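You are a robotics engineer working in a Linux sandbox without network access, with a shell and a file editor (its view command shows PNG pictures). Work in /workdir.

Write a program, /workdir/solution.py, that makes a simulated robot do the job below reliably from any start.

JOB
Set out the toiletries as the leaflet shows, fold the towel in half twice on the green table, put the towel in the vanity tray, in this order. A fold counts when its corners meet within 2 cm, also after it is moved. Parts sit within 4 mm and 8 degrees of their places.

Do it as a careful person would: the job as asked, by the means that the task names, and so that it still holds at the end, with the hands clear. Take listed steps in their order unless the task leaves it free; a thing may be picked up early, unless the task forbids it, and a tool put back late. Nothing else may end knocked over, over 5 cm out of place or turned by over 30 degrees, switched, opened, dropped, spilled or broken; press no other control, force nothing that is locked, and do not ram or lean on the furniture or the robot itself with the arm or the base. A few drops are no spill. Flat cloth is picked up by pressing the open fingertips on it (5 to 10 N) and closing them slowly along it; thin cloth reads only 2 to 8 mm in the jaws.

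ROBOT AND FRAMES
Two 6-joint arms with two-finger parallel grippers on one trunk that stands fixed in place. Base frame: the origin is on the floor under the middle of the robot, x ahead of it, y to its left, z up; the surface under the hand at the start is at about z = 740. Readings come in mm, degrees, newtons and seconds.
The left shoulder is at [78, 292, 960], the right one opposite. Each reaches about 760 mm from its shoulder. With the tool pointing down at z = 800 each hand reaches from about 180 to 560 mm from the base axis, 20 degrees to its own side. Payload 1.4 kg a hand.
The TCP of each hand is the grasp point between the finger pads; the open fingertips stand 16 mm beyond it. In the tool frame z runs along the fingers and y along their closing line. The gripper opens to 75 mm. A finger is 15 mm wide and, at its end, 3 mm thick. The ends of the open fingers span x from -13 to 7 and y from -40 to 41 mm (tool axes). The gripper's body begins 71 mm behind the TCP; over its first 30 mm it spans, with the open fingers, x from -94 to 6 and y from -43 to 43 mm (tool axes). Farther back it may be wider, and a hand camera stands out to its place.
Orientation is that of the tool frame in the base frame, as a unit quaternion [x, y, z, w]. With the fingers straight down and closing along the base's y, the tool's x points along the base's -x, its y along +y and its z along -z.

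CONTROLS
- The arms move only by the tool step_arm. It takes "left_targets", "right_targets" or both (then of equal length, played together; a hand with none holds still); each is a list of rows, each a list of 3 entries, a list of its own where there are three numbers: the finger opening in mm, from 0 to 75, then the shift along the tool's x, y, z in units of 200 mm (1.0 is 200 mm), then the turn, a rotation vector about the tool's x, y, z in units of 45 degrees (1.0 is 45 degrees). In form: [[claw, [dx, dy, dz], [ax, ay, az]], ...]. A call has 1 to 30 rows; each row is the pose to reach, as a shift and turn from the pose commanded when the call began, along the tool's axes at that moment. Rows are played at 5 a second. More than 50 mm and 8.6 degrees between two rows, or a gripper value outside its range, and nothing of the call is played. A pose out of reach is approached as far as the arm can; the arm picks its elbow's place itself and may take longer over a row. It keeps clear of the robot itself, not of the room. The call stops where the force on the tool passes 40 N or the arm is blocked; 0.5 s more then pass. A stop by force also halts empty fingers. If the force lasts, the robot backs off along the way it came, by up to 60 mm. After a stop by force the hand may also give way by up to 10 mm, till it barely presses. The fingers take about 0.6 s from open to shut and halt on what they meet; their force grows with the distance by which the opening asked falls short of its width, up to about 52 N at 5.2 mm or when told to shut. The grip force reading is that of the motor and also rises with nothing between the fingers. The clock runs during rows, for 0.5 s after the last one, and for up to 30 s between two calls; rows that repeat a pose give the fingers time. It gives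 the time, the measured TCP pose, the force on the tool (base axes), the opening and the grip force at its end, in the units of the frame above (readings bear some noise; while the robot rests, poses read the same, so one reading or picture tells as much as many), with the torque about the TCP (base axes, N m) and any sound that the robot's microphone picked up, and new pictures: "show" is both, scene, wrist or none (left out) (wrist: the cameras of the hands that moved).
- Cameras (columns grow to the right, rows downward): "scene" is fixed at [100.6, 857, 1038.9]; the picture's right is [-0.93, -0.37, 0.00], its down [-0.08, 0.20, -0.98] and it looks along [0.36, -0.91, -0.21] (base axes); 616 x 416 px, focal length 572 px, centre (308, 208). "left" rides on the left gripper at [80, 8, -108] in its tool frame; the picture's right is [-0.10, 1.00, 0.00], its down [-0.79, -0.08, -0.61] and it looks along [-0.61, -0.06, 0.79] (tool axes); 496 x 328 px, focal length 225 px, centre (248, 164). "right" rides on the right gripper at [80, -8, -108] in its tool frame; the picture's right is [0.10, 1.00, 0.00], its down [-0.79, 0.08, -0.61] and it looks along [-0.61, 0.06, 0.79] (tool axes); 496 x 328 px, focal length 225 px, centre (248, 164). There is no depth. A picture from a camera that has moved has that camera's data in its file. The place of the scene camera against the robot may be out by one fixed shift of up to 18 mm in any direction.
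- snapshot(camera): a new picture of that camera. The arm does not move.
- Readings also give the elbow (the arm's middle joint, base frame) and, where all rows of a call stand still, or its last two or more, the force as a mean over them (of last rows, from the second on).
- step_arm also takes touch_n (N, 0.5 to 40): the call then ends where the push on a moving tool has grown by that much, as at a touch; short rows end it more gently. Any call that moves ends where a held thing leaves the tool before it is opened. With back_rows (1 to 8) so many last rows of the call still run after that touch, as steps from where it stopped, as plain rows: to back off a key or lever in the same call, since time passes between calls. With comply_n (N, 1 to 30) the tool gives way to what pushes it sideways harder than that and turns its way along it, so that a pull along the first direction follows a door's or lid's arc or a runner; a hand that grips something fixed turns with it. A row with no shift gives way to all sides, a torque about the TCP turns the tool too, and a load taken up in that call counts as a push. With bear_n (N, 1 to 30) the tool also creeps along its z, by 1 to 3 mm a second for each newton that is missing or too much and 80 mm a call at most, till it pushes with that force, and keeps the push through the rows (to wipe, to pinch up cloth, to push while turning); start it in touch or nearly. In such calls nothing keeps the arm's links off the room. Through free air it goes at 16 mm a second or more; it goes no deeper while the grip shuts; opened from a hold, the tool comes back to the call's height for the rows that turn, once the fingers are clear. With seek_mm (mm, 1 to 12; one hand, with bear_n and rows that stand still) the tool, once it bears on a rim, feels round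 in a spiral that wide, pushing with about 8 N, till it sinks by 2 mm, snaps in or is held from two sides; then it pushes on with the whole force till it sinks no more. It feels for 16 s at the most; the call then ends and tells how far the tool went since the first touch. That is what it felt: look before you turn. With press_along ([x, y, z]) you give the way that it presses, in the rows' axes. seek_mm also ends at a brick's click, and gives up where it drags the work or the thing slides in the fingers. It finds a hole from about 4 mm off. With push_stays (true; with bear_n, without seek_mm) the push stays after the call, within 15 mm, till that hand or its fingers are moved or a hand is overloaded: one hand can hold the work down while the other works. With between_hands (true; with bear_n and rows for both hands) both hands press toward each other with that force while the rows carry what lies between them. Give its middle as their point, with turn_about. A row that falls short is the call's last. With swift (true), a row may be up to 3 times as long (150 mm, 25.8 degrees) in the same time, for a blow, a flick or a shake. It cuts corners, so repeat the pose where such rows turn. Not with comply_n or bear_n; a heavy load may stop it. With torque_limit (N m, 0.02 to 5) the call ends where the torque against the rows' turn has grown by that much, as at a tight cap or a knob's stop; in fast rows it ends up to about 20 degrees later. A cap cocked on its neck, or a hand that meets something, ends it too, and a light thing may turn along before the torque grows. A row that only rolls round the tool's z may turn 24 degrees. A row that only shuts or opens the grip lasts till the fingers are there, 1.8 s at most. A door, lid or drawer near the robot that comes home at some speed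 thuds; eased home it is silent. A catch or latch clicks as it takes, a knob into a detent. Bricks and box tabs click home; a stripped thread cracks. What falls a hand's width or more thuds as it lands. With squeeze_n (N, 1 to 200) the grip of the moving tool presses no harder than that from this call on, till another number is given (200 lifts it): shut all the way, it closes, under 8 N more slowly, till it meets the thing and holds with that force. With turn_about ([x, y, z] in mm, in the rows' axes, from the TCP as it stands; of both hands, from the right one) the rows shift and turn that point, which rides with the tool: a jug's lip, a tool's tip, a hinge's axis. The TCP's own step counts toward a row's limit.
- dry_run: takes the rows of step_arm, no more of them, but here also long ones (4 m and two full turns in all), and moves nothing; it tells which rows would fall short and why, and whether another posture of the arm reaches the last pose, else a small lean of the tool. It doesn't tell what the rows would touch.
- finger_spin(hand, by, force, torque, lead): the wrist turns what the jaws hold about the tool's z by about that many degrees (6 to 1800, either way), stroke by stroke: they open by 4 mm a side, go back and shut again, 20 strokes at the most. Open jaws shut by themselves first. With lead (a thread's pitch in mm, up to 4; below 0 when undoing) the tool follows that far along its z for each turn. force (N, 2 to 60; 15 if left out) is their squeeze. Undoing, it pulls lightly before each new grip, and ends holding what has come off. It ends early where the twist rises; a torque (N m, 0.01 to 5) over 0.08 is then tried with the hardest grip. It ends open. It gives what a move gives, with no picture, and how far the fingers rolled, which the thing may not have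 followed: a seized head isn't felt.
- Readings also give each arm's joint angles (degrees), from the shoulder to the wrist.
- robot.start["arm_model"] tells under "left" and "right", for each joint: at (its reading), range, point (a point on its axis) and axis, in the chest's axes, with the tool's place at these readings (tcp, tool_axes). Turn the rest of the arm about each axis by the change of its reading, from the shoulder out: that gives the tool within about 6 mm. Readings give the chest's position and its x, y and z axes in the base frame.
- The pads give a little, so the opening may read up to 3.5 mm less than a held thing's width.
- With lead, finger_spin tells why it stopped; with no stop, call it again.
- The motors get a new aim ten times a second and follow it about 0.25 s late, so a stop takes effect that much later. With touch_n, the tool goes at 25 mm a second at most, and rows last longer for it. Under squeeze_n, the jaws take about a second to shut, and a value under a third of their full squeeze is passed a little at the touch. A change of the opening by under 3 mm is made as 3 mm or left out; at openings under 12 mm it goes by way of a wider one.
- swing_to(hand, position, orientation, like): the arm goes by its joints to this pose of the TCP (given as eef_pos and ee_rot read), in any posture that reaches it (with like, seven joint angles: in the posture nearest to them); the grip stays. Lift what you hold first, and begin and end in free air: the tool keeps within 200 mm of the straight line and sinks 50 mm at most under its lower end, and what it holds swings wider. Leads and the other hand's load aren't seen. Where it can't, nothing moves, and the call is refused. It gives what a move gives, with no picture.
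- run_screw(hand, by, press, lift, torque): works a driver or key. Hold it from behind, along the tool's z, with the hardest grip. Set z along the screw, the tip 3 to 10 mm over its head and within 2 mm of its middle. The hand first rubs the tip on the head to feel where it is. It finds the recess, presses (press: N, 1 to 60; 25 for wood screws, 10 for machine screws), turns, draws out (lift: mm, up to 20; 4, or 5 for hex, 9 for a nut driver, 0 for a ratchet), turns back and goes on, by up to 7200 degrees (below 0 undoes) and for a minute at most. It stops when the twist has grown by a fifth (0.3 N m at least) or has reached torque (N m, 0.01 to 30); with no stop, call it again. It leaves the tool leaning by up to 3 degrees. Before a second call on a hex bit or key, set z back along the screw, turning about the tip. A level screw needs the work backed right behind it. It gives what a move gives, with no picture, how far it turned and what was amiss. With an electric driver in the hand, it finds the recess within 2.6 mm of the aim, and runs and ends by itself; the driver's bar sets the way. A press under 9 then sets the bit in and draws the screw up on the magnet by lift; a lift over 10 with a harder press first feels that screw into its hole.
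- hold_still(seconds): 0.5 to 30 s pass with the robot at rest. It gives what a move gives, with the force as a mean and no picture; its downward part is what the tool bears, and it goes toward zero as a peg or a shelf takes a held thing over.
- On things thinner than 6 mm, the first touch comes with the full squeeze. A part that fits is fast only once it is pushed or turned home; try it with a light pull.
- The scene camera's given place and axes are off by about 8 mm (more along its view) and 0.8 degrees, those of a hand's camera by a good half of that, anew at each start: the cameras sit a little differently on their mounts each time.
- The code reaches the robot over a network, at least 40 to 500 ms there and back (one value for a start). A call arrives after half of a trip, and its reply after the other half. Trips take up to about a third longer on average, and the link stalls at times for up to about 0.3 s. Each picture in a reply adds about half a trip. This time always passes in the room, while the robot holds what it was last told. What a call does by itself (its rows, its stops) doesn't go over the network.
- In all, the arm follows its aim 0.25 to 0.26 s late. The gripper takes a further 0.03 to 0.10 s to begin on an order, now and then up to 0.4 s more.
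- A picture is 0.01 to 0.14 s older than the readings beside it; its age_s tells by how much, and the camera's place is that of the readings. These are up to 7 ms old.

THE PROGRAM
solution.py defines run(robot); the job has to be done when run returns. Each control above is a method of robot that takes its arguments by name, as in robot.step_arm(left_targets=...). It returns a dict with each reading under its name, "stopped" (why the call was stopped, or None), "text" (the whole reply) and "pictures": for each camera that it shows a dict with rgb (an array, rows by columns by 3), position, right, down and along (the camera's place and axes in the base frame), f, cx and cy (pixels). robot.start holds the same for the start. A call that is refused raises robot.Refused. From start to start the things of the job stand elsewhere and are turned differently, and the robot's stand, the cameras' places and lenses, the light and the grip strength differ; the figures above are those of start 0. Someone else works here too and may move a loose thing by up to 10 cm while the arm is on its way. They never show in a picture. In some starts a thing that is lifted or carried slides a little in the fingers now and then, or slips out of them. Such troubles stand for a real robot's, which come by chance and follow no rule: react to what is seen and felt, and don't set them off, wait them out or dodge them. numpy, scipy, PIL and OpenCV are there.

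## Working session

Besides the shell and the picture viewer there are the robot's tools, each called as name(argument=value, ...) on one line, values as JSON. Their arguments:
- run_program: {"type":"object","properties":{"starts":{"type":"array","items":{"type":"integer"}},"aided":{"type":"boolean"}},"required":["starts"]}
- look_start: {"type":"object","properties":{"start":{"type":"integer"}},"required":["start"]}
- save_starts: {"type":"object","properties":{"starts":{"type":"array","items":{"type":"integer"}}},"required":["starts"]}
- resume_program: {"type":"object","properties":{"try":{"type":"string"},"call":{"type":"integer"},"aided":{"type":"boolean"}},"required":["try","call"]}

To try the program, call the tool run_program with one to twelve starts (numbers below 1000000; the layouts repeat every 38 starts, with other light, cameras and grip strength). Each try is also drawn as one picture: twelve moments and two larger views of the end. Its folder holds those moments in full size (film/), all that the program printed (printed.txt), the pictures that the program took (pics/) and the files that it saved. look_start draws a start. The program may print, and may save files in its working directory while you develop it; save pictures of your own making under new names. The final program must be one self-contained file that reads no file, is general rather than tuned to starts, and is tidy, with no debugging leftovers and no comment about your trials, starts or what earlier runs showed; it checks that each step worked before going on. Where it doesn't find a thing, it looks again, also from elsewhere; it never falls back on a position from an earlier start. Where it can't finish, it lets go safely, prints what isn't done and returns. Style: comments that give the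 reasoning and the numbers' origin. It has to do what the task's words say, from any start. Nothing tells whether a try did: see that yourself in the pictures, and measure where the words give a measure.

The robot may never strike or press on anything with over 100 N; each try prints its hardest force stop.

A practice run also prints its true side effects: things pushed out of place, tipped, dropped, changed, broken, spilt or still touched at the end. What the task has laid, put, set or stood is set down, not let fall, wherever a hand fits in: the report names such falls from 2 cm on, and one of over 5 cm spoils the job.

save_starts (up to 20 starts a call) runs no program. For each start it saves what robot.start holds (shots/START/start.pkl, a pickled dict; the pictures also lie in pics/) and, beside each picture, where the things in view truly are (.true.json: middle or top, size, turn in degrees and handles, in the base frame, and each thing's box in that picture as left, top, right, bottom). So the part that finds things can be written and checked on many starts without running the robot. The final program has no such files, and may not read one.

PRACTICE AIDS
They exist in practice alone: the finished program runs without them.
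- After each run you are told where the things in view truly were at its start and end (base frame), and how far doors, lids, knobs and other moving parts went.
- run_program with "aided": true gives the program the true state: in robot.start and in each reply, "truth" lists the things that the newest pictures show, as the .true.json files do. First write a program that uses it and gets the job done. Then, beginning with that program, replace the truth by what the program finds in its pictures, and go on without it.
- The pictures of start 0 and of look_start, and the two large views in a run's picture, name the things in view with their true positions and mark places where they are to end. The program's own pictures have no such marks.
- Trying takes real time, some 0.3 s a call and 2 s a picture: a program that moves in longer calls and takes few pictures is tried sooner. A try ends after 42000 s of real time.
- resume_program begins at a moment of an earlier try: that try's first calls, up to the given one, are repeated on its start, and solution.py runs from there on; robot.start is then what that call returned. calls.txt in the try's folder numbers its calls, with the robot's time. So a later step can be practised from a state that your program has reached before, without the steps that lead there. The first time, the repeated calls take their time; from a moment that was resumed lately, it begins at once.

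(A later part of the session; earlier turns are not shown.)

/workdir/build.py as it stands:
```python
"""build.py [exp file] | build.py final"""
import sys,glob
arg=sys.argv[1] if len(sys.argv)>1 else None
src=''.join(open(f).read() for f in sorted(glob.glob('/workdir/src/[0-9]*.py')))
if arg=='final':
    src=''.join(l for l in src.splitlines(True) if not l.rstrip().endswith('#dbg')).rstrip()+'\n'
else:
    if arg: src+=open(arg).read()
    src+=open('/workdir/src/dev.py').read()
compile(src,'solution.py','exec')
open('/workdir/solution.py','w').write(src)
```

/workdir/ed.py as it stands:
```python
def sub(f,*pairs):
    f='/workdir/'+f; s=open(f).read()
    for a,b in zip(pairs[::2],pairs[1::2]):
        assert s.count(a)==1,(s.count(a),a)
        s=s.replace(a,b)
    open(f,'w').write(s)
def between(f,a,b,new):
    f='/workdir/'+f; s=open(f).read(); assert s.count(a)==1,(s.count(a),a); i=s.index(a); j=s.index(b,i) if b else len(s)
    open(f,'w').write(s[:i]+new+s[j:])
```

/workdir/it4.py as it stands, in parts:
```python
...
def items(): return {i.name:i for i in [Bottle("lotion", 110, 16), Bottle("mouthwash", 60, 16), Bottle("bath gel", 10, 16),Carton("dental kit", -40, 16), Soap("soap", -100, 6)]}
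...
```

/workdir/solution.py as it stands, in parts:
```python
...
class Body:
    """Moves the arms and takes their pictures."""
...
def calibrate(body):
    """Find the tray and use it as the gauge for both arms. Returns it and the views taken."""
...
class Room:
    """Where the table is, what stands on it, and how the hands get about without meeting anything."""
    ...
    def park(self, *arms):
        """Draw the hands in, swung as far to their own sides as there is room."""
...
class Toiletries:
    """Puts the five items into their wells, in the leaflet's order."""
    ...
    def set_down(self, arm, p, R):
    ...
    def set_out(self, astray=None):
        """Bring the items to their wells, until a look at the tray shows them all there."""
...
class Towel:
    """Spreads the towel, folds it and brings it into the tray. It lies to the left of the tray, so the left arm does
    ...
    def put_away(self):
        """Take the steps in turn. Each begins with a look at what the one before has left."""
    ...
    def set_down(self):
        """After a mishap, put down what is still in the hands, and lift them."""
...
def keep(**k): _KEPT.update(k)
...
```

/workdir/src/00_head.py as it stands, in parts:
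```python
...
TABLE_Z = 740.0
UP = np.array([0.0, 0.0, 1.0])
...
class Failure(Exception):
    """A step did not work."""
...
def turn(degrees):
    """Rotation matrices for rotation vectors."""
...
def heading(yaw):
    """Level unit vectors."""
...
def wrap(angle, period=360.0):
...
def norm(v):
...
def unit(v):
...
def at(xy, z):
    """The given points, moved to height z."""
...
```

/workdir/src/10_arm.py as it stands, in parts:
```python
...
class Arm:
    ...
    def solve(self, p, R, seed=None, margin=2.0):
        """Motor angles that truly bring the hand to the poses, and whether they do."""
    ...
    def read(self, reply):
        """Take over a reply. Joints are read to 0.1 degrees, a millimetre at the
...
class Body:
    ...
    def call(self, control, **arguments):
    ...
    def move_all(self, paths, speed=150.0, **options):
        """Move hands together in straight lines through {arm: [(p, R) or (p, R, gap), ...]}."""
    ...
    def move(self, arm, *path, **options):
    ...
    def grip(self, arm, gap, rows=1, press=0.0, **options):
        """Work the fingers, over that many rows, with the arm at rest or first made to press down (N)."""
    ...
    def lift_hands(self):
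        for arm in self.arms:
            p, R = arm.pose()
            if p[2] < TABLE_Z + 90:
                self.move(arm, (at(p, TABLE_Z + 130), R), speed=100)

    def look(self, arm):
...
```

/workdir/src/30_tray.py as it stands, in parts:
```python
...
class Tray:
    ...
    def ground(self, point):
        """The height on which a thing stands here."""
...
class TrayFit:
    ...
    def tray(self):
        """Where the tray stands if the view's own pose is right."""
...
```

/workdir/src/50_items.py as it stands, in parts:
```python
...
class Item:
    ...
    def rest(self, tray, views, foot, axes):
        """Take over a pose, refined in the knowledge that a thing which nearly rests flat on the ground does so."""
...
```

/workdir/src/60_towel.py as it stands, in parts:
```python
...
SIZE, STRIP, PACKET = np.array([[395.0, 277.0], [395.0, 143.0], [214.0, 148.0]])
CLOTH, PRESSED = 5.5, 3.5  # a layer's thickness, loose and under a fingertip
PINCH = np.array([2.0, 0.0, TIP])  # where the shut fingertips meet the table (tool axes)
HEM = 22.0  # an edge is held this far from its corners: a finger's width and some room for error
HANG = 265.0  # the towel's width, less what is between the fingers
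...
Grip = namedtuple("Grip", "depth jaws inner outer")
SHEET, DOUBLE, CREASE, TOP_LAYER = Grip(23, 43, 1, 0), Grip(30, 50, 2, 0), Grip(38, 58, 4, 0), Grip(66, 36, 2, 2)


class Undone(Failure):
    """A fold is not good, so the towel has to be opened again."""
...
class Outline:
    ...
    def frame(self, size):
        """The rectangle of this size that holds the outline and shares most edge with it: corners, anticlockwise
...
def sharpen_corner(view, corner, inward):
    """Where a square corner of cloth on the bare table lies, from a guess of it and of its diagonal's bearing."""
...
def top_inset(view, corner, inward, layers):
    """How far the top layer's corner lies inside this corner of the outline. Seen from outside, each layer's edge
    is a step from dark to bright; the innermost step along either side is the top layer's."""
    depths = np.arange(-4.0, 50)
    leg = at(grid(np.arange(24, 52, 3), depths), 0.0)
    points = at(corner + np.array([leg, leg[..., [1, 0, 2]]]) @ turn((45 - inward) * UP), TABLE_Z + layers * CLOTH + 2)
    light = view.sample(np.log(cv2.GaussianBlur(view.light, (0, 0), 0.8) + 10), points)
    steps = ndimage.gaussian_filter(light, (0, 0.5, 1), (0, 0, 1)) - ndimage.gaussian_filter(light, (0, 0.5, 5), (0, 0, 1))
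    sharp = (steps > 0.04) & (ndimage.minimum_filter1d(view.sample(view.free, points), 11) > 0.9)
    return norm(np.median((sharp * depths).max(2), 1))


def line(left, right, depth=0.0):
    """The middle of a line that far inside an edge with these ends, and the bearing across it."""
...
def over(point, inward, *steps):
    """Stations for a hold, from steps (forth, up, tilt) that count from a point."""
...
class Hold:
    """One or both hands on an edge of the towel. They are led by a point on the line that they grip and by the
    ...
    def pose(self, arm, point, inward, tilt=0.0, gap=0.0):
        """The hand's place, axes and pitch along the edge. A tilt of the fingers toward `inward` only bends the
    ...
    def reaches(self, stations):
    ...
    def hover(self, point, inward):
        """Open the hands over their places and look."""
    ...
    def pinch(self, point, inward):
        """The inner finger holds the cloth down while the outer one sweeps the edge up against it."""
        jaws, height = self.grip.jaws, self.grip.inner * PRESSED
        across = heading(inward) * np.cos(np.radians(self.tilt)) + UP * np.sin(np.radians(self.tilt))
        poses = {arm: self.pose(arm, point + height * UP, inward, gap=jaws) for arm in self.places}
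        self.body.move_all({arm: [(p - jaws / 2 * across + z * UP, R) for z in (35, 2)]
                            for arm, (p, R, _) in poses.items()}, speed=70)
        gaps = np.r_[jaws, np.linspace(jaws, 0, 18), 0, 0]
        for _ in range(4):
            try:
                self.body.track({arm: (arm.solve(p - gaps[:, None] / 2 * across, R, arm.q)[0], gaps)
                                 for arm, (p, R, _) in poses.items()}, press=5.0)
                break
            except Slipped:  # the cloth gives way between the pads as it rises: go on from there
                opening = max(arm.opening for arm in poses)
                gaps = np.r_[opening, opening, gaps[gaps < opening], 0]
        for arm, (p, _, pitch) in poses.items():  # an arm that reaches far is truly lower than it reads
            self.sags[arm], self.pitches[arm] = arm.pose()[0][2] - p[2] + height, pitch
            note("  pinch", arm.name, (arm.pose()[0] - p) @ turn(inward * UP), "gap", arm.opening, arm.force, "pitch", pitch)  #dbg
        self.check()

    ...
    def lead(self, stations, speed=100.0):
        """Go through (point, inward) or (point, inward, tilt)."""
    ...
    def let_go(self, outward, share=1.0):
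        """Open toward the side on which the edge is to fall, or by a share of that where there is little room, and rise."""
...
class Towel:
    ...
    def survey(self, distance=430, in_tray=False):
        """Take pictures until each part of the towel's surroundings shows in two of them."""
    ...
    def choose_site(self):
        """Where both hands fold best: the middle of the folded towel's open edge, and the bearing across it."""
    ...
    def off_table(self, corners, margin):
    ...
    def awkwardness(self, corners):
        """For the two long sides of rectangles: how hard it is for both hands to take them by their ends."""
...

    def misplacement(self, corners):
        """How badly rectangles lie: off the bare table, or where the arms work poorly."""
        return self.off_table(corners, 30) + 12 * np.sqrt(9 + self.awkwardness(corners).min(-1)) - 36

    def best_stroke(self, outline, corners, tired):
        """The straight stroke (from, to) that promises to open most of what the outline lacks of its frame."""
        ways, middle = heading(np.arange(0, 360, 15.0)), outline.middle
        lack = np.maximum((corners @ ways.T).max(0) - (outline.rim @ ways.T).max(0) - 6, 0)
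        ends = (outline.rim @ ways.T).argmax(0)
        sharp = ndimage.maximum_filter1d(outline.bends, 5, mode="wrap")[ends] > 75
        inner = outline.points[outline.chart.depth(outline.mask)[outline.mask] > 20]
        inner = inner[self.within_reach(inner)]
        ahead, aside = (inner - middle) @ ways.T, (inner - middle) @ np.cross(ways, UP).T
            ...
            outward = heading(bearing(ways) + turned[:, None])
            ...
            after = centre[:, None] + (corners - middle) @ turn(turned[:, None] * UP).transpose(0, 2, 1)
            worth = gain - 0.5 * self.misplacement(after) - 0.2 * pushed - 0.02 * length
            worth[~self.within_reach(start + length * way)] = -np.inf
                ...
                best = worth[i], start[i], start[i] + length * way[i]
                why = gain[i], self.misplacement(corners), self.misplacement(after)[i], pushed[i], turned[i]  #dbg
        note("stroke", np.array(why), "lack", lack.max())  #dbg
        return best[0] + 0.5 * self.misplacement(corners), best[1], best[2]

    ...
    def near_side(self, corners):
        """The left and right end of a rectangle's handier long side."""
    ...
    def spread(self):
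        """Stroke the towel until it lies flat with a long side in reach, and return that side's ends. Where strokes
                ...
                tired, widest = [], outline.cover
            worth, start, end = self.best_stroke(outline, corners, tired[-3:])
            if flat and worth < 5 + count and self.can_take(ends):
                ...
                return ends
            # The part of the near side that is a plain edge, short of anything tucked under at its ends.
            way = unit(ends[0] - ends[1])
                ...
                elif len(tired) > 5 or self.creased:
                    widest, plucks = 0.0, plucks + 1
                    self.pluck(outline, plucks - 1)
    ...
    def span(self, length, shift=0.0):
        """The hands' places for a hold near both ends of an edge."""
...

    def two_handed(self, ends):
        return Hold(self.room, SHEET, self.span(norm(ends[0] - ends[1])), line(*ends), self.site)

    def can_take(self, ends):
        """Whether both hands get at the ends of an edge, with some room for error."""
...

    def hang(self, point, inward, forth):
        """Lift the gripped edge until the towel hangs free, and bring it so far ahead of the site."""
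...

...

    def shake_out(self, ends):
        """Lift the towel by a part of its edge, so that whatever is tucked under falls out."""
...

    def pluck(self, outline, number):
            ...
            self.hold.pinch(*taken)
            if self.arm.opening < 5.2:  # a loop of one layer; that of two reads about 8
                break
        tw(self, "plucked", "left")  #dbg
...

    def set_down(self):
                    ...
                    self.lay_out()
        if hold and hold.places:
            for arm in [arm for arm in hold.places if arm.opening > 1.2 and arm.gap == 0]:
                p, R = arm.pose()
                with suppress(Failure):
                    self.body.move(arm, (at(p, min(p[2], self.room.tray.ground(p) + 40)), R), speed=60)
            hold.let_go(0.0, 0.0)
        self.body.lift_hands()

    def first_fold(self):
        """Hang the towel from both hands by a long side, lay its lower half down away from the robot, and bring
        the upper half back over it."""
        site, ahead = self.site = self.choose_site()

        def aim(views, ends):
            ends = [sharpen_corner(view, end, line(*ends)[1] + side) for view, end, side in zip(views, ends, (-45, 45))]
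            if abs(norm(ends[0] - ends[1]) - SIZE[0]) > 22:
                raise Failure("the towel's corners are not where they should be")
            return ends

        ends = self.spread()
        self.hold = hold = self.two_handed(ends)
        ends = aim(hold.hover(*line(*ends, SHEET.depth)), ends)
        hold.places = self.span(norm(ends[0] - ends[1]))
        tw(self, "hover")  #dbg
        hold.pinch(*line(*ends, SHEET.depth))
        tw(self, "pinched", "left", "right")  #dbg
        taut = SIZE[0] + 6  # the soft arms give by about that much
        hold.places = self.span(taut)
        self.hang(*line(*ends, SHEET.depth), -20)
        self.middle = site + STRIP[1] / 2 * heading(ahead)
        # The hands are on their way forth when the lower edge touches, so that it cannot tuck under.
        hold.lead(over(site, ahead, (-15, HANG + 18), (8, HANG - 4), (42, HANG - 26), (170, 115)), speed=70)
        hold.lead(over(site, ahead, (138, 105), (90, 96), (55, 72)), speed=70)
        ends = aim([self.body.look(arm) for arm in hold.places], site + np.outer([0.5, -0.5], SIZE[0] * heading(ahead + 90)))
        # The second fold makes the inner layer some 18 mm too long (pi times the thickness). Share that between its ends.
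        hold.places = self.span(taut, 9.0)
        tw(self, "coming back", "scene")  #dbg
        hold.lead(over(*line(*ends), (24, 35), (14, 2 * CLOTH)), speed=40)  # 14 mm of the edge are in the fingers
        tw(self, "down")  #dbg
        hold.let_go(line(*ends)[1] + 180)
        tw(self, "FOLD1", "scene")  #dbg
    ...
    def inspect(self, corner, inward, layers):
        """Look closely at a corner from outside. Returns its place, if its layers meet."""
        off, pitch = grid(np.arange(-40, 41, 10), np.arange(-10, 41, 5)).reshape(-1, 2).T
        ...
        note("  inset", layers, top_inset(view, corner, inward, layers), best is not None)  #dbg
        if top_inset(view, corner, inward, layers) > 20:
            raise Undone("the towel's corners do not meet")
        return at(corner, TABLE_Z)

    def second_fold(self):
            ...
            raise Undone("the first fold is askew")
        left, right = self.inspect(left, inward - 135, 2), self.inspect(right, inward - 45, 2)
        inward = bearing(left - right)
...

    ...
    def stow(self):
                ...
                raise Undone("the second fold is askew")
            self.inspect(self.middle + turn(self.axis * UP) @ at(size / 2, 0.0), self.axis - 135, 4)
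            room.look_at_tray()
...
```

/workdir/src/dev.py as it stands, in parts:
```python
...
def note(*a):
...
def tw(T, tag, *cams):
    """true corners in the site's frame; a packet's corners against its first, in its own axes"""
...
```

```bash
cd /workdir && cp src/60_towel.py exp/towel_v6.txt && python3 - <<'EOF'
from ed import *
F='src/60_towel.py'
sub(F,'''SHEET, DOUBLE, CREASE, TOP_LAYER = Grip(23, 43, 1, 0), Grip(30, 50, 2, 0), Grip(38, 58, 4, 0), Grip(66, 36, 2, 2)
''','''SHEET, DOUBLE, CREASE = Grip(21, 43, 1, 0), Grip(30, 50, 2, 0), Grip(38, 58, 4, 0)
UPPER_EDGE, LOOP = Grip(21, 43, 2, 1.5), Grip(66, 36, 2, 2)
''',
'''        self.body.move_all({arm: [(p - jaws / 2 * across + z * UP, R) for z in (35, 2)]
                            for arm, (p, R, _) in poses.items()}, speed=70)
''','''        felt = dict.fromkeys(poses, 0.0)
        for heights in (35, -8), (14, 2):  # the first touch tells the true height: 5 mm of error are 4 N of pressure
            self.body.move_all({arm: [(p - jaws / 2 * across + (felt[arm] + z) * UP, R) for z in heights]
                                for arm, (p, R, _) in poses.items()}, speed=60)
            if heights[1] < 0:
                felt = {arm: (arm.pose()[0] - p + jaws / 2 * across)[2] for arm, (p, _, _) in poses.items()}
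''',
'''(arm.solve(p - gaps[:, None] / 2 * across, R, arm.q)[0], gaps)
                                 for arm, (p, R, _) in poses.items()}, press=5.0)''','''(arm.solve(p + felt[arm] * UP - gaps[:, None] / 2 * across, R, arm.q)[0], gaps)
                                 for arm, (p, R, _) in poses.items()}, press=5.5)''',
'''"pitch", pitch)  #dbg''','''"pitch", pitch, "felt", felt[arm])  #dbg''')
s=open(F).read().replace('TOP_LAYER','LOOP'); open(F,'w').write(s)
between(F,'''            # The part of the near side that is a plain edge''','''                    widest, plucks = 0.0, plucks + 1''','''            # The part of the near side that is a plain edge, short of anything turned in at its ends.
            way = unit(ends[0] - ends[1])
            along = (outline.rim - ends[1])[norm(np.cross(outline.rim - ends[1], way)) < 12] @ way
            along = np.array([along.max(initial=0), along.min(initial=SIZE[0])])
            inner = ends[1] + np.outer(along + np.clip(along - [SIZE[0], 0], -20, 20), way)
            try:
                if len(tired) > 2 and outline.cover > 0.8 and along[0] - along[1] > 290 and self.can_shake(inner):
                    widest = 0.0
                    self.shake_out(inner)
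                elif len(tired) > 7 or self.creased:
''')
between(F,'''    def two_handed(self, ends):''','''    def can_take(''','''    def two_handed(self, ends, grip=None):
        return Hold(self.room, grip or SHEET, self.span(norm(ends[0] - ends[1])), line(*ends), self.site)

''')
between(F,'''    def hang(self''','''    def shake_out(''','''    def can_shake(self, ends):
        return self.can_take(ends) and self.runway(self.two_handed(ends)) is not None

    def hang(self, point, inward, goal):
        """Lift the gripped edge until the towel hangs free, bring it over a goal and let it come to rest."""
        self.hold.lead(over(point, inward, (5, 40), (40, 150)))
        self.hold.hung, self.creased = True, False
        start, turned = point + 40 * heading(inward), wrap(self.site[1] - inward)
        self.hold.lead([(at(start + part * (goal - start), TABLE_Z + HANG + 45), inward + part * turned)
                        for part in np.linspace(0, 1, 4)])
        for k in range(8 * SWING): tw(self, "swing", "scene")  #dbg
        self.body.call("hold_still", seconds=5.0)
        tw(self, "hanging", "scene")  #dbg

    def runway(self, hold):
        """The stations for laying the towel down flat while drawing it toward the robot, or None if there is no room."""
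        for forth in range(290, 160, -20):
            steps = [(0, HANG + 18), (-60, HANG - 26), (10 - HANG, 45), (-25 - HANG, 14), (-70 - HANG, 36)]
            stations = over(*self.site, *(np.array(steps) + [forth, 0]))
            if hold.reaches(stations):  # the last is where the fingers open to
                return stations[:-1]
        return None

    def lay_out(self, *taken):
        """Lay the towel down flat; if it has just been taken, hang it up first."""
        stations = self.runway(self.hold)
        if stations is None:
            raise Failure("there is no room to lay the towel down")
        if taken:
            self.hang(*taken, stations[0][0])
        self.middle = at((stations[0][0] + stations[-1][0]) / 2, TABLE_Z)
        self.hold.lead(stations, speed=70)
        tw(self, "laid out", "scene")  #dbg
        self.hold.let_go(self.site[1] + 180)

''')
between(F,'''        if hold and hold.places:
            for arm in [arm for arm in hold.places if arm.opening > 1.2''','''        taut = SIZE[0] + 6''','''        if hold and hold.places:
            for arm in [arm for arm in hold.places if arm.opening > 1.2 and arm.gap == 0]:
                p, R = arm.pose()
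                with suppress(Failure):
                    self.body.move(arm, (at(p, min(p[2], self.room.tray.ground(p) + 40)), R), speed=60)
            with suppress(Failure):
                hold.let_go(0.0, 0.0)
        self.body.lift_hands()

    @staticmethod
    def aim(views, ends):
        """The ends of a long side, each as the hand that is over it sees it."""
        ends = [sharpen_corner(view, end, line(*ends)[1] + side) for view, end, side in zip(views, ends, (-45, 45))]
        if abs(norm(ends[0] - ends[1]) - SIZE[0]) > 25:
            raise Failure("the towel's corners are not where they should be")
        return np.array(ends)

    def take_side(self, grip, ends, insets=0.0):
        """Pinch a long side near its corners, which lie so far inside these ends of the outline. Returns the line gripped."""
        self.hold = hold = self.two_handed(ends + insets, grip)
        ends = self.aim(hold.hover(*line(*ends, grip.depth)), ends) + insets
        hold.places = self.span(norm(ends[0] - ends[1]))
        tw(self, "hover")  #dbg
        hold.pinch(*line(*ends, grip.depth))
        tw(self, "pinched", "left", "right")  #dbg
        return line(*ends, grip.depth)

    def take_upper_edge(self):
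        """Take a first fold that went askew by its upper layer again. Returns the line gripped, or None."""
        for outer in OUTERS:
            outline = self.survey()
            ends = self.near_side(outline.frame(STRIP))
            if not (0.4 < outline.cover < 0.6 and self.can_take(ends)):
                break
            note("UPPER", outer)  #dbg
            with suppress(Failure):
                ends, insets = map(np.array, zip(*(self.inspect(end, line(*ends)[1] + side, 2) for end, side in zip(ends, (-45, 45)))))
                taken = self.take_side(UPPER_EDGE._replace(outer=outer), ends, np.clip(insets, -20, 20))
                if max(arm.opening for arm in self.body.arms) < ONE_LAYER:
                    return taken
            if self.hold.places:
                self.hold.let_go(line(*ends)[1] + 180)
        return None

    def first_fold(self):
        """Hang the towel from both hands by a long side, lay its lower half down away from the robot, and bring
        the upper half back over it."""
        site, ahead = self.site = self.choose_site()
        taken = (self.creased and self.take_upper_edge()) or self.take_side(SHEET, self.spread())
        hold = self.hold
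''')
sub(F,'self.hang(*line(*ends, SHEET.depth), -20)','self.hang(*taken, site - 20 * heading(ahead))',
'ends = aim([self.body.look','ends = self.aim([self.body.look',
'''            if self.arm.opening < 5.2:  # a loop of one layer; that of two reads about 8
''','''            if self.arm.opening < ONE_LAYER:
''',
'''PINCH = np''','''ONE_LAYER = 5.2  # the fingers read less than this on an edge or a loop of one layer, and about 8 on two
OUTERS, SWING = (1.5, 2, 1), 0  #dbg
PINCH = np''',
'''    return norm(np.median((sharp * depths).max(2), 1))''','''    return at(np.median((sharp * depths).max(2), 1)[::-1], 0.0) @ turn((45 - inward) * UP)''',
'''"""How far the top layer's corner lies inside this corner of the outline.''','''"""The way from this corner of the outline to the top layer's corner.''',
'''Returns its place, if its layers meet."""''','''Returns its place and the way on to the top layer's corner."""''',
'''        if top_inset(view, corner, inward, layers) > 20:
            raise Undone("the towel's corners do not meet")
        return at(corner, TABLE_Z)
''','''        return at(corner, TABLE_Z), top_inset(view, corner, inward, layers)

    def check_corner(self, *guess):
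        """The corner's place, if its layers meet."""
        corner, inset = self.inspect(*guess)
        if norm(inset) > 20:
            raise Undone("the towel's corners do not meet")
        return corner
''',
'self.inspect(left, inward - 135, 2), self.inspect(right, inward - 45, 2)','self.check_corner(left, inward - 135, 2), self.check_corner(right, inward - 45, 2)',
'            self.inspect(self.middle + turn','            self.check_corner(self.middle + turn',
'''    def misplacement(self, corners):
        """How badly rectangles lie: off the bare table, or where the arms work poorly."""
        return self.off_table(corners, 30) + 12 * np.sqrt(9 + self.awkwardness(corners).min(-1)) - 36
''','''    def misplacement(self, corners, care):
        """How badly rectangles lie: off the bare table or, as far as that is of concern yet, where the arms work poorly."""
        return self.off_table(corners, 30) / 2 + 6 * care * (np.sqrt(9 + self.awkwardness(corners).min(-1)) - 3)
''',
'def best_stroke(self, outline, corners, tired):','def best_stroke(self, outline, corners, tired, care):',
'gain - 0.5 * self.misplacement(after) - 0.2','gain - self.misplacement(after, care) - 0.2',
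'self.misplacement(corners), self.misplacement(after)[i]','self.misplacement(corners, care), self.misplacement(after, care)[i]',
'best[0] + 0.5 * self.misplacement(corners)','best[0] + self.misplacement(corners, care)',
'self.best_stroke(outline, corners, tired[-3:])','self.best_stroke(outline, corners, tired[-3:], 1.0 if flat else 0.5 ** len(tired))')
sub('src/10_arm.py','''            if p[2] < TABLE_Z + 90:
                self.move(arm, (at(p, TABLE_Z + 130), R), speed=100)''','''            if p[2] < TABLE_Z + 90:
                with suppress(Failure):  # then it has risen as far as it can
                    self.move(arm, (at(p, TABLE_Z + 130), R), speed=100)''')
EOF
grep -n "def top_inset" -A10 src/60_towel.py; cat exp/e26.py | head -40
```

```text
107:def top_inset(view, corner, inward, layers):
108-    """The way from this corner of the outline to the top layer's corner. Seen from outside, each layer's edge
109-    is a step from dark to bright; the innermost step along either side is the top layer's."""
110-    depths = np.arange(-4.0, 50)
111-    leg = at(grid(np.arange(24, 52, 3), depths), 0.0)
112-    points = at(corner + np.array([leg, leg[..., [1, 0, 2]]]) @ turn((45 - inward) * UP), TABLE_Z + layers * CLOTH + 2)
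113-    light = view.sample(np.log(cv2.GaussianBlur(view.light, (0, 0), 0.8) + 10), points)
114-    steps = ndimage.gaussian_filter(light, (0, 0.5, 1), (0, 0, 1)) - ndimage.gaussian_filter(light, (0, 0.5, 5), (0, 0, 1))
115-    sharp = (steps > 0.04) & (ndimage.minimum_filter1d(view.sample(view.free, points), 11) > 0.9)
116-    return at(np.median((sharp * depths).max(2), 1)[::-1], 0.0) @ turn((45 - inward) * UP)
117-
def run(robot):
    global SHEET
    h = int(robot.start['pictures']['left']['rgb'].astype(int).sum())
    body = Body(robot); keep(body=body)
    tray, views = calibrate(body)
    room = Room(body, tray, views); keep(tray=tray, room=room)
    X = Toiletries(room, views)
    X.set_out(); note('SETOUT')
    T = Towel(room); keep(towel=T)
    for k in range(4):
        SHEET = (24, 44, 1, 0)
        ends = T.spread(); note('SPREAD', ends)
        tab = (17, 34, 44, 24)[(h + k) % 4]; SHEET = (tab, tab + 18, 1, 0); note('VARIANT', tab)
        try:
            T.first_fold(ends)
            if k < 3:
                corners = T.survey().frame(STRIP)
                T.shake_out(corners.reshape(2, 2, 3)[T.awkwardness(corners).argmin()], TOP)
        except Failure as e:
            note('FAILED', e); T.set_down()
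    T.stow(T.second_fold())
    room.park(*body.arms)
```

```bash
cd /workdir && cat > exp/e27.py <<'EOF'
def run(robot):
    global SHEET, OUTERS, SWING
    h = int(robot.start['pictures']['left']['rgb'].astype(int).sum())
    body = Body(robot); keep(body=body)
    tray, views = calibrate(body)
    room = Room(body, tray, views); keep(tray=tray, room=room)
    T = Towel(room); keep(towel=T)
    X = Toiletries(room, views, T)
    X.set_out(); note('SETOUT')
    for k in range(6):
        SWING = k == 0
        SHEET = SHEET._replace(depth=(21, 19, 23)[(h + k // 2) % 3]); OUTERS = np.roll([1.5, 2, 1], h // 3 + k)
        note('VARIANT', 'upper' if T.creased else SHEET.depth)
        try:
            T.first_fold()
            if k in (1, 3):
                OUTERS = np.roll(OUTERS, 1)
                if T.runway(Hold(room, SHEET, T.span(SIZE[0]), T.site)) is None: continue
                taken = T.take_upper_edge()
                if taken: T.hold.places = T.span(SIZE[0]); T.lay_out(*taken)
                else: break
        except Failure as e:
            note('FAILED', e); T.set_down()
        if len(_LOG) > 1000: break
    T.folds = int(T.creased)
    if len(_LOG) < 1100: T.put_away()
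    room.park(*body.arms)
_spread = Towel.survey
def _survey(self, *a, **k):
    if len(_LOG) > 1300: raise RuntimeError('enough')
    return _spread(self, *a, **k)
Towel.survey = _survey
EOF
python3 build.py exp/e27.py && python3 -m pyflakes solution.py | head
```

```text
python3.13: No module named pyflakes
```

run_program(starts=[19,34,1,21,3,0,7,8,9,10,11,35], aided=true)

```text
start 19: the program ran to its end; ended at 1832 s after 1062 calls; force stops 1, the hardest at 40 N; side effects: none; picture: runs/044_start19/film.png
truly, at the start (base frame, mm): lotion bottle middle [235.0, 246.0, 779.0], turned -159.0 degrees; mouthwash bottle middle [397.0, 119.0, 779.0], turned -100.0 degrees; bath gel bottle middle [389.0, 295.0, 779.0], turned -135.0 degrees; dental kit middle [433.0, 67.0, 785.0], turned -46.0 degrees; wrapped soap middle [536.0, -25.0, 750.0], turned -45.0 degrees; towel middle [313.0, 524.0, 761.0], its own corners [[291.0, 548.0, 743.0], [411.0, 520.0, 744.0], [382.0, 442.0, 765.0], [192.0, 518.0, 743.0]], 29% lying open; green table top [467.0, 495.0, 740.0], turned -45.0 degrees; vanity tray top [573.0, 233.0, 746.0], turned -45.0 degrees
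truly, at the end (base frame, mm): lotion bottle middle [748.0, 213.0, 787.0], turned 168.0 degrees; mouthwash bottle middle [714.0, 178.0, 787.0], turned -74.0 degrees; bath gel bottle middle [678.0, 142.0, 787.0], turned -133.0 degrees; dental kit middle [643.0, 108.0, 793.0], turned -44.0 degrees; wrapped soap middle [601.0, 64.0, 768.0], turned -6.0 degrees; towel middle [547.0, 209.0, 759.0], its own corners [[441.0, 239.0, 766.0], [443.0, 231.0, 782.0], [439.0, 235.0, 779.0], [441.0, 237.0, 773.0]], 26% lying open; green table top [467.0, 495.0, 740.0], turned -45.0 degrees; vanity tray top [574.0, 232.0, 746.0], turned -45.0 degrees; leaflet middle [669.0, 507.0, 873.0], turned -48.0 degrees

start 34: the program ran to its end; ended at 2267 s after 1233 calls; force stops 0; side effects: none; picture: runs/044_start34/film.png
truly, at the start (base frame, mm): lotion bottle middle [498.0, 31.0, 779.0], turned -170.0 degrees; mouthwash bottle middle [346.0, 171.0, 779.0], turned -61.0 degrees; bath gel bottle middle [416.0, 131.0, 779.0], turned 146.0 degrees; dental kit middle [448.0, 84.0, 785.0], turned 20.0 degrees; wrapped soap middle [630.0, -22.0, 750.0], turned -7.0 degrees; towel middle [227.0, 544.0, 760.0], its own corners [[207.0, 569.0, 743.0], [317.0, 527.0, 743.0], [287.0, 434.0, 745.0], [108.0, 564.0, 743.0]], 31% lying open; green table top [431.0, 530.0, 740.0], turned -45.0 degrees; vanity tray top [538.0, 268.0, 746.0], turned -45.0 degrees; vanity tray middle [562.0, 244.0, 752.0], turned -45.0 degrees; leaflet middle [693.0, 540.0, 873.0], turned -50.0 degrees
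truly, at the end (base frame, mm): mouthwash bottle middle [679.0, 213.0, 787.0], turned -16.0 degrees; bath gel bottle middle [643.0, 178.0, 787.0], turned -171.0 degrees; dental kit middle [608.0, 143.0, 793.0], turned 134.0 degrees; wrapped soap middle [566.0, 100.0, 768.0], turned 15.0 degrees; towel middle [91.0, 671.0, 746.0], its own corners [[-19.0, 874.0, 743.0], [306.0, 667.0, 745.0], [161.0, 440.0, 745.0], [75.0, 778.0, 743.0]], 72% lying open; green table top [431.0, 530.0, 740.0], turned -45.0 degrees; vanity tray top [538.0, 268.0, 746.0], turned -45.0 degrees

start 1: the program ran to its end; ended at 406 s after 251 calls; force stops 0; side effects: van towel on the floor; picture: runs/044_start1/film.png
truly, at the start (base frame, mm): lotion bottle middle [430.0, 69.0, 779.0], turned 90.0 degrees; mouthwash bottle middle [443.0, -75.0, 779.0], turned 164.0 degrees; bath gel bottle middle [449.0, -278.0, 779.0], turned 85.0 degrees; dental kit middle [400.0, -146.0, 785.0], turned -89.0 degrees; wrapped soap middle [544.0, -404.0, 750.0], turned -158.0 degrees; towel middle [536.0, 372.0, 762.0], its own corners [[544.0, 408.0, 743.0], [600.0, 292.0, 743.0], [539.0, 264.0, 770.0], [454.0, 470.0, 743.0]], 30% lying open; green table top [730.0, 170.0, 740.0], turned -90.0 degrees; vanity tray top [620.0, -91.0, 746.0], turned -90.0 degrees; vanity tray middle [620.0, -125.0, 752.0], turned -90.0 degrees
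truly, at the end (base frame, mm): lotion bottle middle [731.0, -228.0, 787.0], turned 45.0 degrees; mouthwash bottle middle [680.0, -228.0, 787.0], turned -175.0 degrees; bath gel bottle middle [631.0, -228.0, 787.0], turned 84.0 degrees; dental kit middle [581.0, -229.0, 793.0], turned -90.0 degrees; wrapped soap middle [521.0, -229.0, 768.0], turned -177.0 degrees; towel middle [360.0, 265.0, 18.0], its own corners [[426.0, 352.0, 3.0], [401.0, 405.0, 3.0], [382.0, 154.0, 26.0], [453.0, 155.0, 3.0]], 27% lying open; green table top [730.0, 170.0, 740.0], turned -90.0 degrees; vanity tray top [620.0, -91.0, 746.0], turned -90.0 degrees
solution.py:1556: RuntimeWarning: Mean of empty slice.
  self.middle = self.points.mean(0)
  ret = um.true_divide(
lution.py", line 1767, in survey
    outline = Outline(self.room, views, self.middle, in_tray)
  File "solution.py", line 1558, in __init__
    ring = max(cv2.findContours(self.mask.astype(np.uint8), cv2.RETR_EXTERNAL, cv2.CHAIN_APPROX_NONE)[0], key=len)
ValueError: max() iterable argument is empty

start 21: the program ran to its end; ended at 1754 s after 1001 calls; force stops 0; side effects: van towel is still touched; picture: runs/044_start21/film.png
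truly, at the start (base frame, mm): lotion bottle middle [396.0, -180.0, 779.0], turned -53.0 degrees; mouthwash bottle middle [417.0, 122.0, 779.0], turned -24.0 degrees; bath gel bottle middle [454.0, 18.0, 779.0], turned 48.0 degrees; dental kit middle [509.0, -386.0, 785.0], turned -48.0 degrees; wrapped soap middle [368.0, -276.0, 750.0], turned -147.0 degrees; towel middle [524.0, 220.0, 762.0], its own corners [[530.0, 251.0, 743.0], [578.0, 137.0, 744.0], [502.0, 116.0, 774.0], [445.0, 323.0, 743.0]], 28% lying open; green table top [680.0, 120.0, 740.0], turned -90.0 degrees; vanity tray top [570.0, -141.0, 746.0], turned -90.0 degrees; vanity tray middle [570.0, -175.0, 752.0], turned -90.0 degrees
truly, at the end (base frame, mm): lotion bottle middle [680.0, -278.0, 787.0], turned -69.0 degrees; mouthwash bottle middle [630.0, -278.0, 787.0], turned -72.0 degrees; bath gel bottle middle [581.0, -279.0, 787.0], turned 16.0 degrees; dental kit middle [529.0, -279.0, 793.0], turned -90.0 degrees; wrapped soap middle [471.0, -279.0, 768.0], turned -156.0 degrees; towel middle [616.0, 290.0, 789.0], its own corners [[577.0, 301.0, 900.0], [626.0, 270.0, 743.0], [675.0, 295.0, 747.0], [642.0, 363.0, 747.0]], 20% lying open; green table top [680.0, 120.0, 740.0], turned -90.0 degrees; vanity tray top [570.0, -141.0, 746.0], turned -90.0 degrees; leaflet middle [893.0, 90.0, 873.0], turned -81.0 degrees; vanity tray middle [570.0, -175.0, 752.0], turned -90.0 degrees
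_r, n)(**k)
             ~~~~~~~~~~~~~~~~^^^^^
           ~~~~~~~~~~~~^^
Refused: row 20 steps farther than a row can; nothing moved

start 3: the program ran to its end; ended at 2460 s after 1321 calls; force stops 0; side effects: none; picture: runs/044_start3/film.png
truly, at the start (base frame, mm): lotion bottle middle [403.0, 119.0, 779.0], turned -58.0 degrees; mouthwash bottle middle [442.0, -349.0, 779.0], turned -98.0 degrees; bath gel bottle middle [524.0, 89.0, 779.0], turned -15.0 degrees; dental kit middle [383.0, -205.0, 785.0], turned 98.0 degrees; wrapped soap middle [372.0, -386.0, 750.0], turned 74.0 degrees; towel middle [537.0, 314.0, 761.0], its own corners [[525.0, 342.0, 743.0], [629.0, 270.0, 743.0], [586.0, 215.0, 754.0], [420.0, 358.0, 743.0]], 29% lying open; green table top [680.0, 120.0, 740.0], turned -90.0 degrees; vanity tray top [570.0, -141.0, 746.0], turned -90.0 degrees; vanity tray middle [570.0, -175.0, 752.0], turned -90.0 degrees
truly, at the end (base frame, mm): lotion bottle middle [679.0, -278.0, 787.0], turned -113.0 degrees; mouthwash bottle middle [630.0, -277.0, 787.0], turned -92.0 degrees; bath gel bottle middle [579.0, -278.0, 787.0], turned -50.0 degrees; dental kit middle [531.0, -279.0, 793.0], turned 90.0 degrees; towel middle [491.0, 227.0, 743.0], its own corners [[617.0, 24.0, 744.0], [630.0, 421.0, 744.0], [356.0, 426.0, 743.0], [347.0, 40.0, 743.0]], 100% lying open; green table top [680.0, 120.0, 740.0], turned -90.0 degrees; vanity tray top [570.0, -141.0, 746.0], turned -90.0 degrees; vanity tray middle [570.0, -175.0, 752.0], turned -90.0 degrees
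                                          ~~~~~~~~~~~^^
  File "solution.py", line 1871, in spread
    outline = self.survey()
  File "solution.py", line 2239, in _survey
    if len(_LOG) > 1300: raise RuntimeError('enough')
                         ^^^^^^^^^^^^^^^^^^^^^^^^^^^^
RuntimeError: enough

start 0: the program ran to its end; ended at 2165 s after 1234 calls; force stops 0; side effects: none; picture: runs/044_start0/film.png
truly, at the start (base frame, mm): lotion bottle middle [371.0, 185.0, 779.0], turned 177.0 degrees; mouthwash bottle middle [467.0, 154.0, 779.0], turned 16.0 degrees; bath gel bottle middle [321.0, -171.0, 779.0], turned -171.0 degrees; dental kit middle [473.0, -358.0, 785.0], turned 52.0 degrees; wrapped soap middle [318.0, 3.0, 750.0], turned -2.0 degrees; towel middle [483.0, 265.0, 760.0], its own corners [[502.0, 305.0, 743.0], [526.0, 184.0, 744.0], [438.0, 149.0, 744.0], [431.0, 386.0, 743.0]], 31% lying open; green table top [630.0, 170.0, 740.0], turned -90.0 degrees; vanity tray top [520.0, -91.0, 746.0], turned -90.0 degrees; vanity tray middle [520.0, -125.0, 752.0], turned -90.0 degrees
truly, at the end (base frame, mm): lotion bottle middle [629.0, -228.0, 787.0], turned 120.0 degrees; mouthwash bottle middle [581.0, -228.0, 787.0], turned -23.0 degrees; bath gel bottle middle [530.0, -228.0, 787.0], turned 158.0 degrees; dental kit middle [479.0, -229.0, 793.0], turned 90.0 degrees; wrapped soap middle [421.0, -229.0, 768.0], turned -65.0 degrees; towel middle [468.0, -91.0, 759.0], its own corners [[392.0, -17.0, 775.0], [393.0, -7.0, 749.0], [393.0, -5.0, 757.0], [390.0, -5.0, 774.0]], 26% lying open; green table top [630.0, 170.0, 740.0], turned -90.0 degrees; vanity tray top [520.0, -91.0, 746.0], turned -90.0 degrees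; vanity tray middle [520.0, -125.0, 752.0], turned -90.0 degrees

start 7: the program ran to its end; ended at 2271 s after 1104 calls; force stops 0; side effects: none; picture: runs/044_start7/film.png
truly, at the start (base frame, mm): lotion bottle middle [452.0, 135.0, 779.0], turned -22.0 degrees; mouthwash bottle middle [364.0, -148.0, 779.0], turned 84.0 degrees; bath gel bottle middle [369.0, -233.0, 779.0], turned 98.0 degrees; dental kit middle [385.0, -371.0, 785.0], turned 83.0 degrees; wrapped soap middle [443.0, 44.0, 750.0], turned -172.0 degrees; towel middle [533.0, 317.0, 760.0], its own corners [[525.0, 355.0, 743.0], [621.0, 281.0, 744.0], [591.0, 218.0, 752.0], [421.0, 371.0, 743.0]], 32% lying open; green table top [680.0, 120.0, 740.0], turned -90.0 degrees; vanity tray top [570.0, -141.0, 746.0], turned -90.0 degrees; vanity tray middle [570.0, -175.0, 752.0], turned -90.0 degrees
truly, at the end (base frame, mm): lotion bottle middle [679.0, -279.0, 787.0], turned -67.0 degrees; mouthwash bottle middle [631.0, -278.0, 787.0], turned 50.0 degrees; bath gel bottle middle [580.0, -279.0, 787.0], turned 79.0 degrees; dental kit middle [531.0, -279.0, 793.0], turned 90.0 degrees; wrapped soap middle [471.0, -279.0, 768.0], turned 144.0 degrees; towel middle [505.0, 414.0, 745.0], its own corners [[518.0, 517.0, 743.0], [401.0, 198.0, 743.0], [669.0, 258.0, 743.0], [572.0, 642.0, 743.0]], 82% lying open; green table top [680.0, 120.0, 740.0], turned -90.0 degrees; vanity tray top [570.0, -141.0, 746.0], turned -90.0 degrees; vanity tray middle [570.0, -175.0, 752.0], turned -90.0 degrees

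start 8: the program ran to its end; ended at 2390 s after 1313 calls; force stops 0; side effects: none; picture: runs/044_start8/film.png
truly, at the start (base frame, mm): lotion bottle middle [355.0, 163.0, 779.0], turned -175.0 degrees; mouthwash bottle middle [454.0, -271.0, 779.0], turned 134.0 degrees; bath gel bottle middle [281.0, 43.0, 779.0], turned -135.0 degrees; dental kit middle [293.0, 140.0, 785.0], turned -155.0 degrees; wrapped soap middle [267.0, -69.0, 750.0], turned -138.0 degrees; towel middle [401.0, 327.0, 762.0], its own corners [[397.0, 363.0, 743.0], [496.0, 282.0, 743.0], [444.0, 231.0, 761.0], [295.0, 384.0, 743.0]], 29% lying open; green table top [580.0, 220.0, 740.0], turned -90.0 degrees; vanity tray top [470.0, -41.0, 746.0], turned -90.0 degrees; vanity tray middle [470.0, -75.0, 752.0], turned -90.0 degrees
truly, at the end (base frame, mm): lotion bottle middle [581.0, -178.0, 787.0], turned 159.0 degrees; mouthwash bottle middle [529.0, -177.0, 787.0], turned 149.0 degrees; bath gel bottle middle [480.0, -178.0, 787.0], turned 166.0 degrees; dental kit middle [429.0, -178.0, 793.0], turned 91.0 degrees; wrapped soap middle [371.0, -179.0, 768.0], turned 144.0 degrees; towel middle [427.0, 445.0, 746.0], its own corners [[543.0, 633.0, 743.0], [445.0, 347.0, 743.0], [490.0, 348.0, 748.0], [268.0, 622.0, 750.0]], 76% lying open; green table top [580.0, 220.0, 740.0], turned -90.0 degrees; vanity tray top [470.0, -40.0, 746.0], turned -90.0 degrees; vanity tray middle [470.0, -74.0, 752.0], turned -90.0 degrees
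                                          ~~~~~~~~~~~^^
  File "solution.py", line 1871, in spread
    outline = self.survey()
  File "solution.py", line 2239, in _survey
    if len(_LOG) > 1300: raise RuntimeError('enough')
                         ^^^^^^^^^^^^^^^^^^^^^^^^^^^^
RuntimeError: enough

start 9: the program ran to its end; ended at 1973 s after 1127 calls; force stops 0; side effects: none; picture: runs/044_start9/film.png
truly, at the start (base frame, mm): lotion bottle middle [239.0, -109.0, 779.0], turned 94.0 degrees; mouthwash bottle middle [379.0, 67.0, 779.0], turned 176.0 degrees; bath gel bottle middle [258.0, 101.0, 779.0], turned -32.0 degrees; dental kit middle [236.0, -182.0, 785.0], turned 63.0 degrees; wrapped soap middle [343.0, -515.0, 750.0], turned -89.0 degrees; towel middle [398.0, 163.0, 763.0], its own corners [[398.0, 198.0, 743.0], [476.0, 95.0, 743.0], [415.0, 68.0, 784.0], [299.0, 239.0, 743.0]], 28% lying open; green table top [530.0, 70.0, 740.0], turned -90.0 degrees; vanity tray top [420.0, -191.0, 746.0], turned -90.0 degrees; vanity tray middle [420.0, -225.0, 752.0], turned -90.0 degrees; leaflet middle [706.0, -175.0, 873.0], turned -86.0 degrees
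truly, at the end (base frame, mm): lotion bottle middle [530.0, -328.0, 787.0], turned 39.0 degrees; mouthwash bottle middle [481.0, -329.0, 787.0], turned 124.0 degrees; bath gel bottle middle [430.0, -329.0, 787.0], turned -99.0 degrees; dental kit middle [381.0, -329.0, 793.0], turned 90.0 degrees; wrapped soap middle [321.0, -329.0, 768.0], turned -108.0 degrees; towel middle [379.0, -194.0, 759.0], its own corners [[314.0, -101.0, 751.0], [321.0, -101.0, 770.0], [323.0, -90.0, 767.0], [313.0, -100.0, 757.0]], 26% lying open; green table top [530.0, 70.0, 740.0], turned -90.0 degrees; vanity tray top [420.0, -191.0, 746.0], turned -90.0 degrees; vanity tray middle [420.0, -225.0, 752.0], turned -90.0 degrees

start 10: the program ran to its end; ended at 1633 s after 815 calls; force stops 0; side effects: none; picture: runs/044_start10/film.png
truly, at the start (base frame, mm): lotion bottle middle [420.0, 73.0, 779.0], turned 79.0 degrees; mouthwash bottle middle [453.0, -490.0, 779.0], turned 81.0 degrees; bath gel bottle middle [371.0, -204.0, 779.0], turned -110.0 degrees; dental kit middle [534.0, -460.0, 785.0], turned -132.0 degrees; wrapped soap middle [370.0, -373.0, 750.0], turned -84.0 degrees; towel middle [490.0, 242.0, 761.0], its own corners [[485.0, 281.0, 743.0], [577.0, 193.0, 743.0], [535.0, 138.0, 770.0], [385.0, 306.0, 743.0]], 31% lying open; green table top [680.0, 70.0, 740.0], turned -90.0 degrees; vanity tray top [570.0, -191.0, 746.0], turned -90.0 degrees; vanity tray middle [570.0, -225.0, 752.0], turned -90.0 degrees
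truly, at the end (base frame, mm): lotion bottle middle [680.0, -329.0, 787.0], turned 31.0 degrees; mouthwash bottle middle [629.0, -329.0, 787.0], turned 101.0 degrees; bath gel bottle middle [581.0, -329.0, 787.0], turned -122.0 degrees; dental kit middle [531.0, -329.0, 793.0], turned -89.0 degrees; wrapped soap middle [470.0, -329.0, 768.0], turned -67.0 degrees; towel middle [522.0, -194.0, 759.0], its own corners [[450.0, -106.0, 751.0], [453.0, -108.0, 767.0], [455.0, -98.0, 759.0], [450.0, -107.0, 757.0]], 26% lying open; green table top [680.0, 70.0, 740.0], turned -90.0 degrees; vanity tray top [570.0, -191.0, 746.0], turned -90.0 degrees; vanity tray middle [570.0, -225.0, 752.0], turned -90.0 degrees

start 11: the program ran to its end; ended at 2318 s after 1190 calls; force stops 0; side effects: none; picture: runs/044_start11/film.png
truly, at the start (base frame, mm): lotion bottle middle [330.0, -195.0, 779.0], turned 93.0 degrees; mouthwash bottle middle [295.0, -38.0, 779.0], turned -113.0 degrees; bath gel bottle middle [358.0, -44.0, 779.0], turned -7.0 degrees; dental kit middle [335.0, -323.0, 785.0], turned 57.0 degrees; wrapped soap middle [385.0, -432.0, 750.0], turned 158.0 degrees; towel middle [460.0, 178.0, 761.0], its own corners [[469.0, 211.0, 743.0], [531.0, 104.0, 743.0], [464.0, 73.0, 748.0], [368.0, 282.0, 743.0]], 31% lying open; green table top [630.0, 70.0, 740.0], turned -90.0 degrees; vanity tray top [520.0, -191.0, 746.0], turned -90.0 degrees; vanity tray middle [520.0, -225.0, 752.0], turned -90.0 degrees
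truly, at the end (base frame, mm): lotion bottle middle [629.0, -329.0, 787.0], turned 39.0 degrees; mouthwash bottle middle [579.0, -328.0, 787.0], turned -171.0 degrees; bath gel bottle middle [531.0, -329.0, 787.0], turned -44.0 degrees; dental kit middle [481.0, -329.0, 793.0], turned 90.0 degrees; wrapped soap middle [421.0, -329.0, 768.0], turned 156.0 degrees; towel middle [552.0, 187.0, 743.0], its own corners [[385.0, 16.0, 743.0], [491.0, 346.0, 743.0], [716.0, 355.0, 743.0], [652.0, -32.0, 748.0]], 99% lying open; green table top [630.0, 70.0, 740.0], turned -90.0 degrees; vanity tray top [520.0, -191.0, 746.0], turned -90.0 degrees; vanity tray middle [520.0, -225.0, 752.0], turned -90.0 degrees

start 35: the program ran to its end; ended at 2621 s after 1266 calls; force stops 0; side effects: none; picture: runs/044_start35/film.png
truly, at the start (base frame, mm): lotion bottle middle [468.0, -318.0, 779.0], turned 162.0 degrees; mouthwash bottle middle [342.0, -114.0, 779.0], turned 21.0 degrees; bath gel bottle middle [355.0, 53.0, 779.0], turned -141.0 degrees; dental kit middle [432.0, 57.0, 785.0], turned 46.0 degrees; wrapped soap middle [332.0, -245.0, 750.0], turned -83.0 degrees; towel middle [448.0, 294.0, 761.0], its own corners [[448.0, 334.0, 743.0], [525.0, 232.0, 743.0], [462.0, 184.0, 751.0], [349.0, 374.0, 743.0]], 28% lying open; green table top [630.0, 170.0, 740.0], turned -90.0 degrees; vanity tray top [520.0, -91.0, 746.0], turned -90.0 degrees; vanity tray middle [520.0, -125.0, 752.0], turned -90.0 degrees
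truly, at the end (base frame, mm): lotion bottle middle [630.0, -227.0, 787.0], turned 166.0 degrees; mouthwash bottle middle [581.0, -227.0, 787.0], turned -4.0 degrees; bath gel bottle middle [531.0, -228.0, 787.0], turned -176.0 degrees; dental kit middle [480.0, -229.0, 793.0], turned -89.0 degrees; wrapped soap middle [421.0, -229.0, 768.0], turned -113.0 degrees; towel middle [456.0, 309.0, 743.0], its own corners [[592.0, 507.0, 743.0], [593.0, 112.0, 743.0], [318.0, 110.0, 743.0], [370.0, 436.0, 743.0]], 98% lying open; green table top [630.0, 170.0, 740.0], turned -90.0 degrees; vanity tray top [520.0, -91.0, 746.0], turned -90.0 degrees; vanity tray middle [520.0, -125.0, 752.0], turned -90.0 degrees
```

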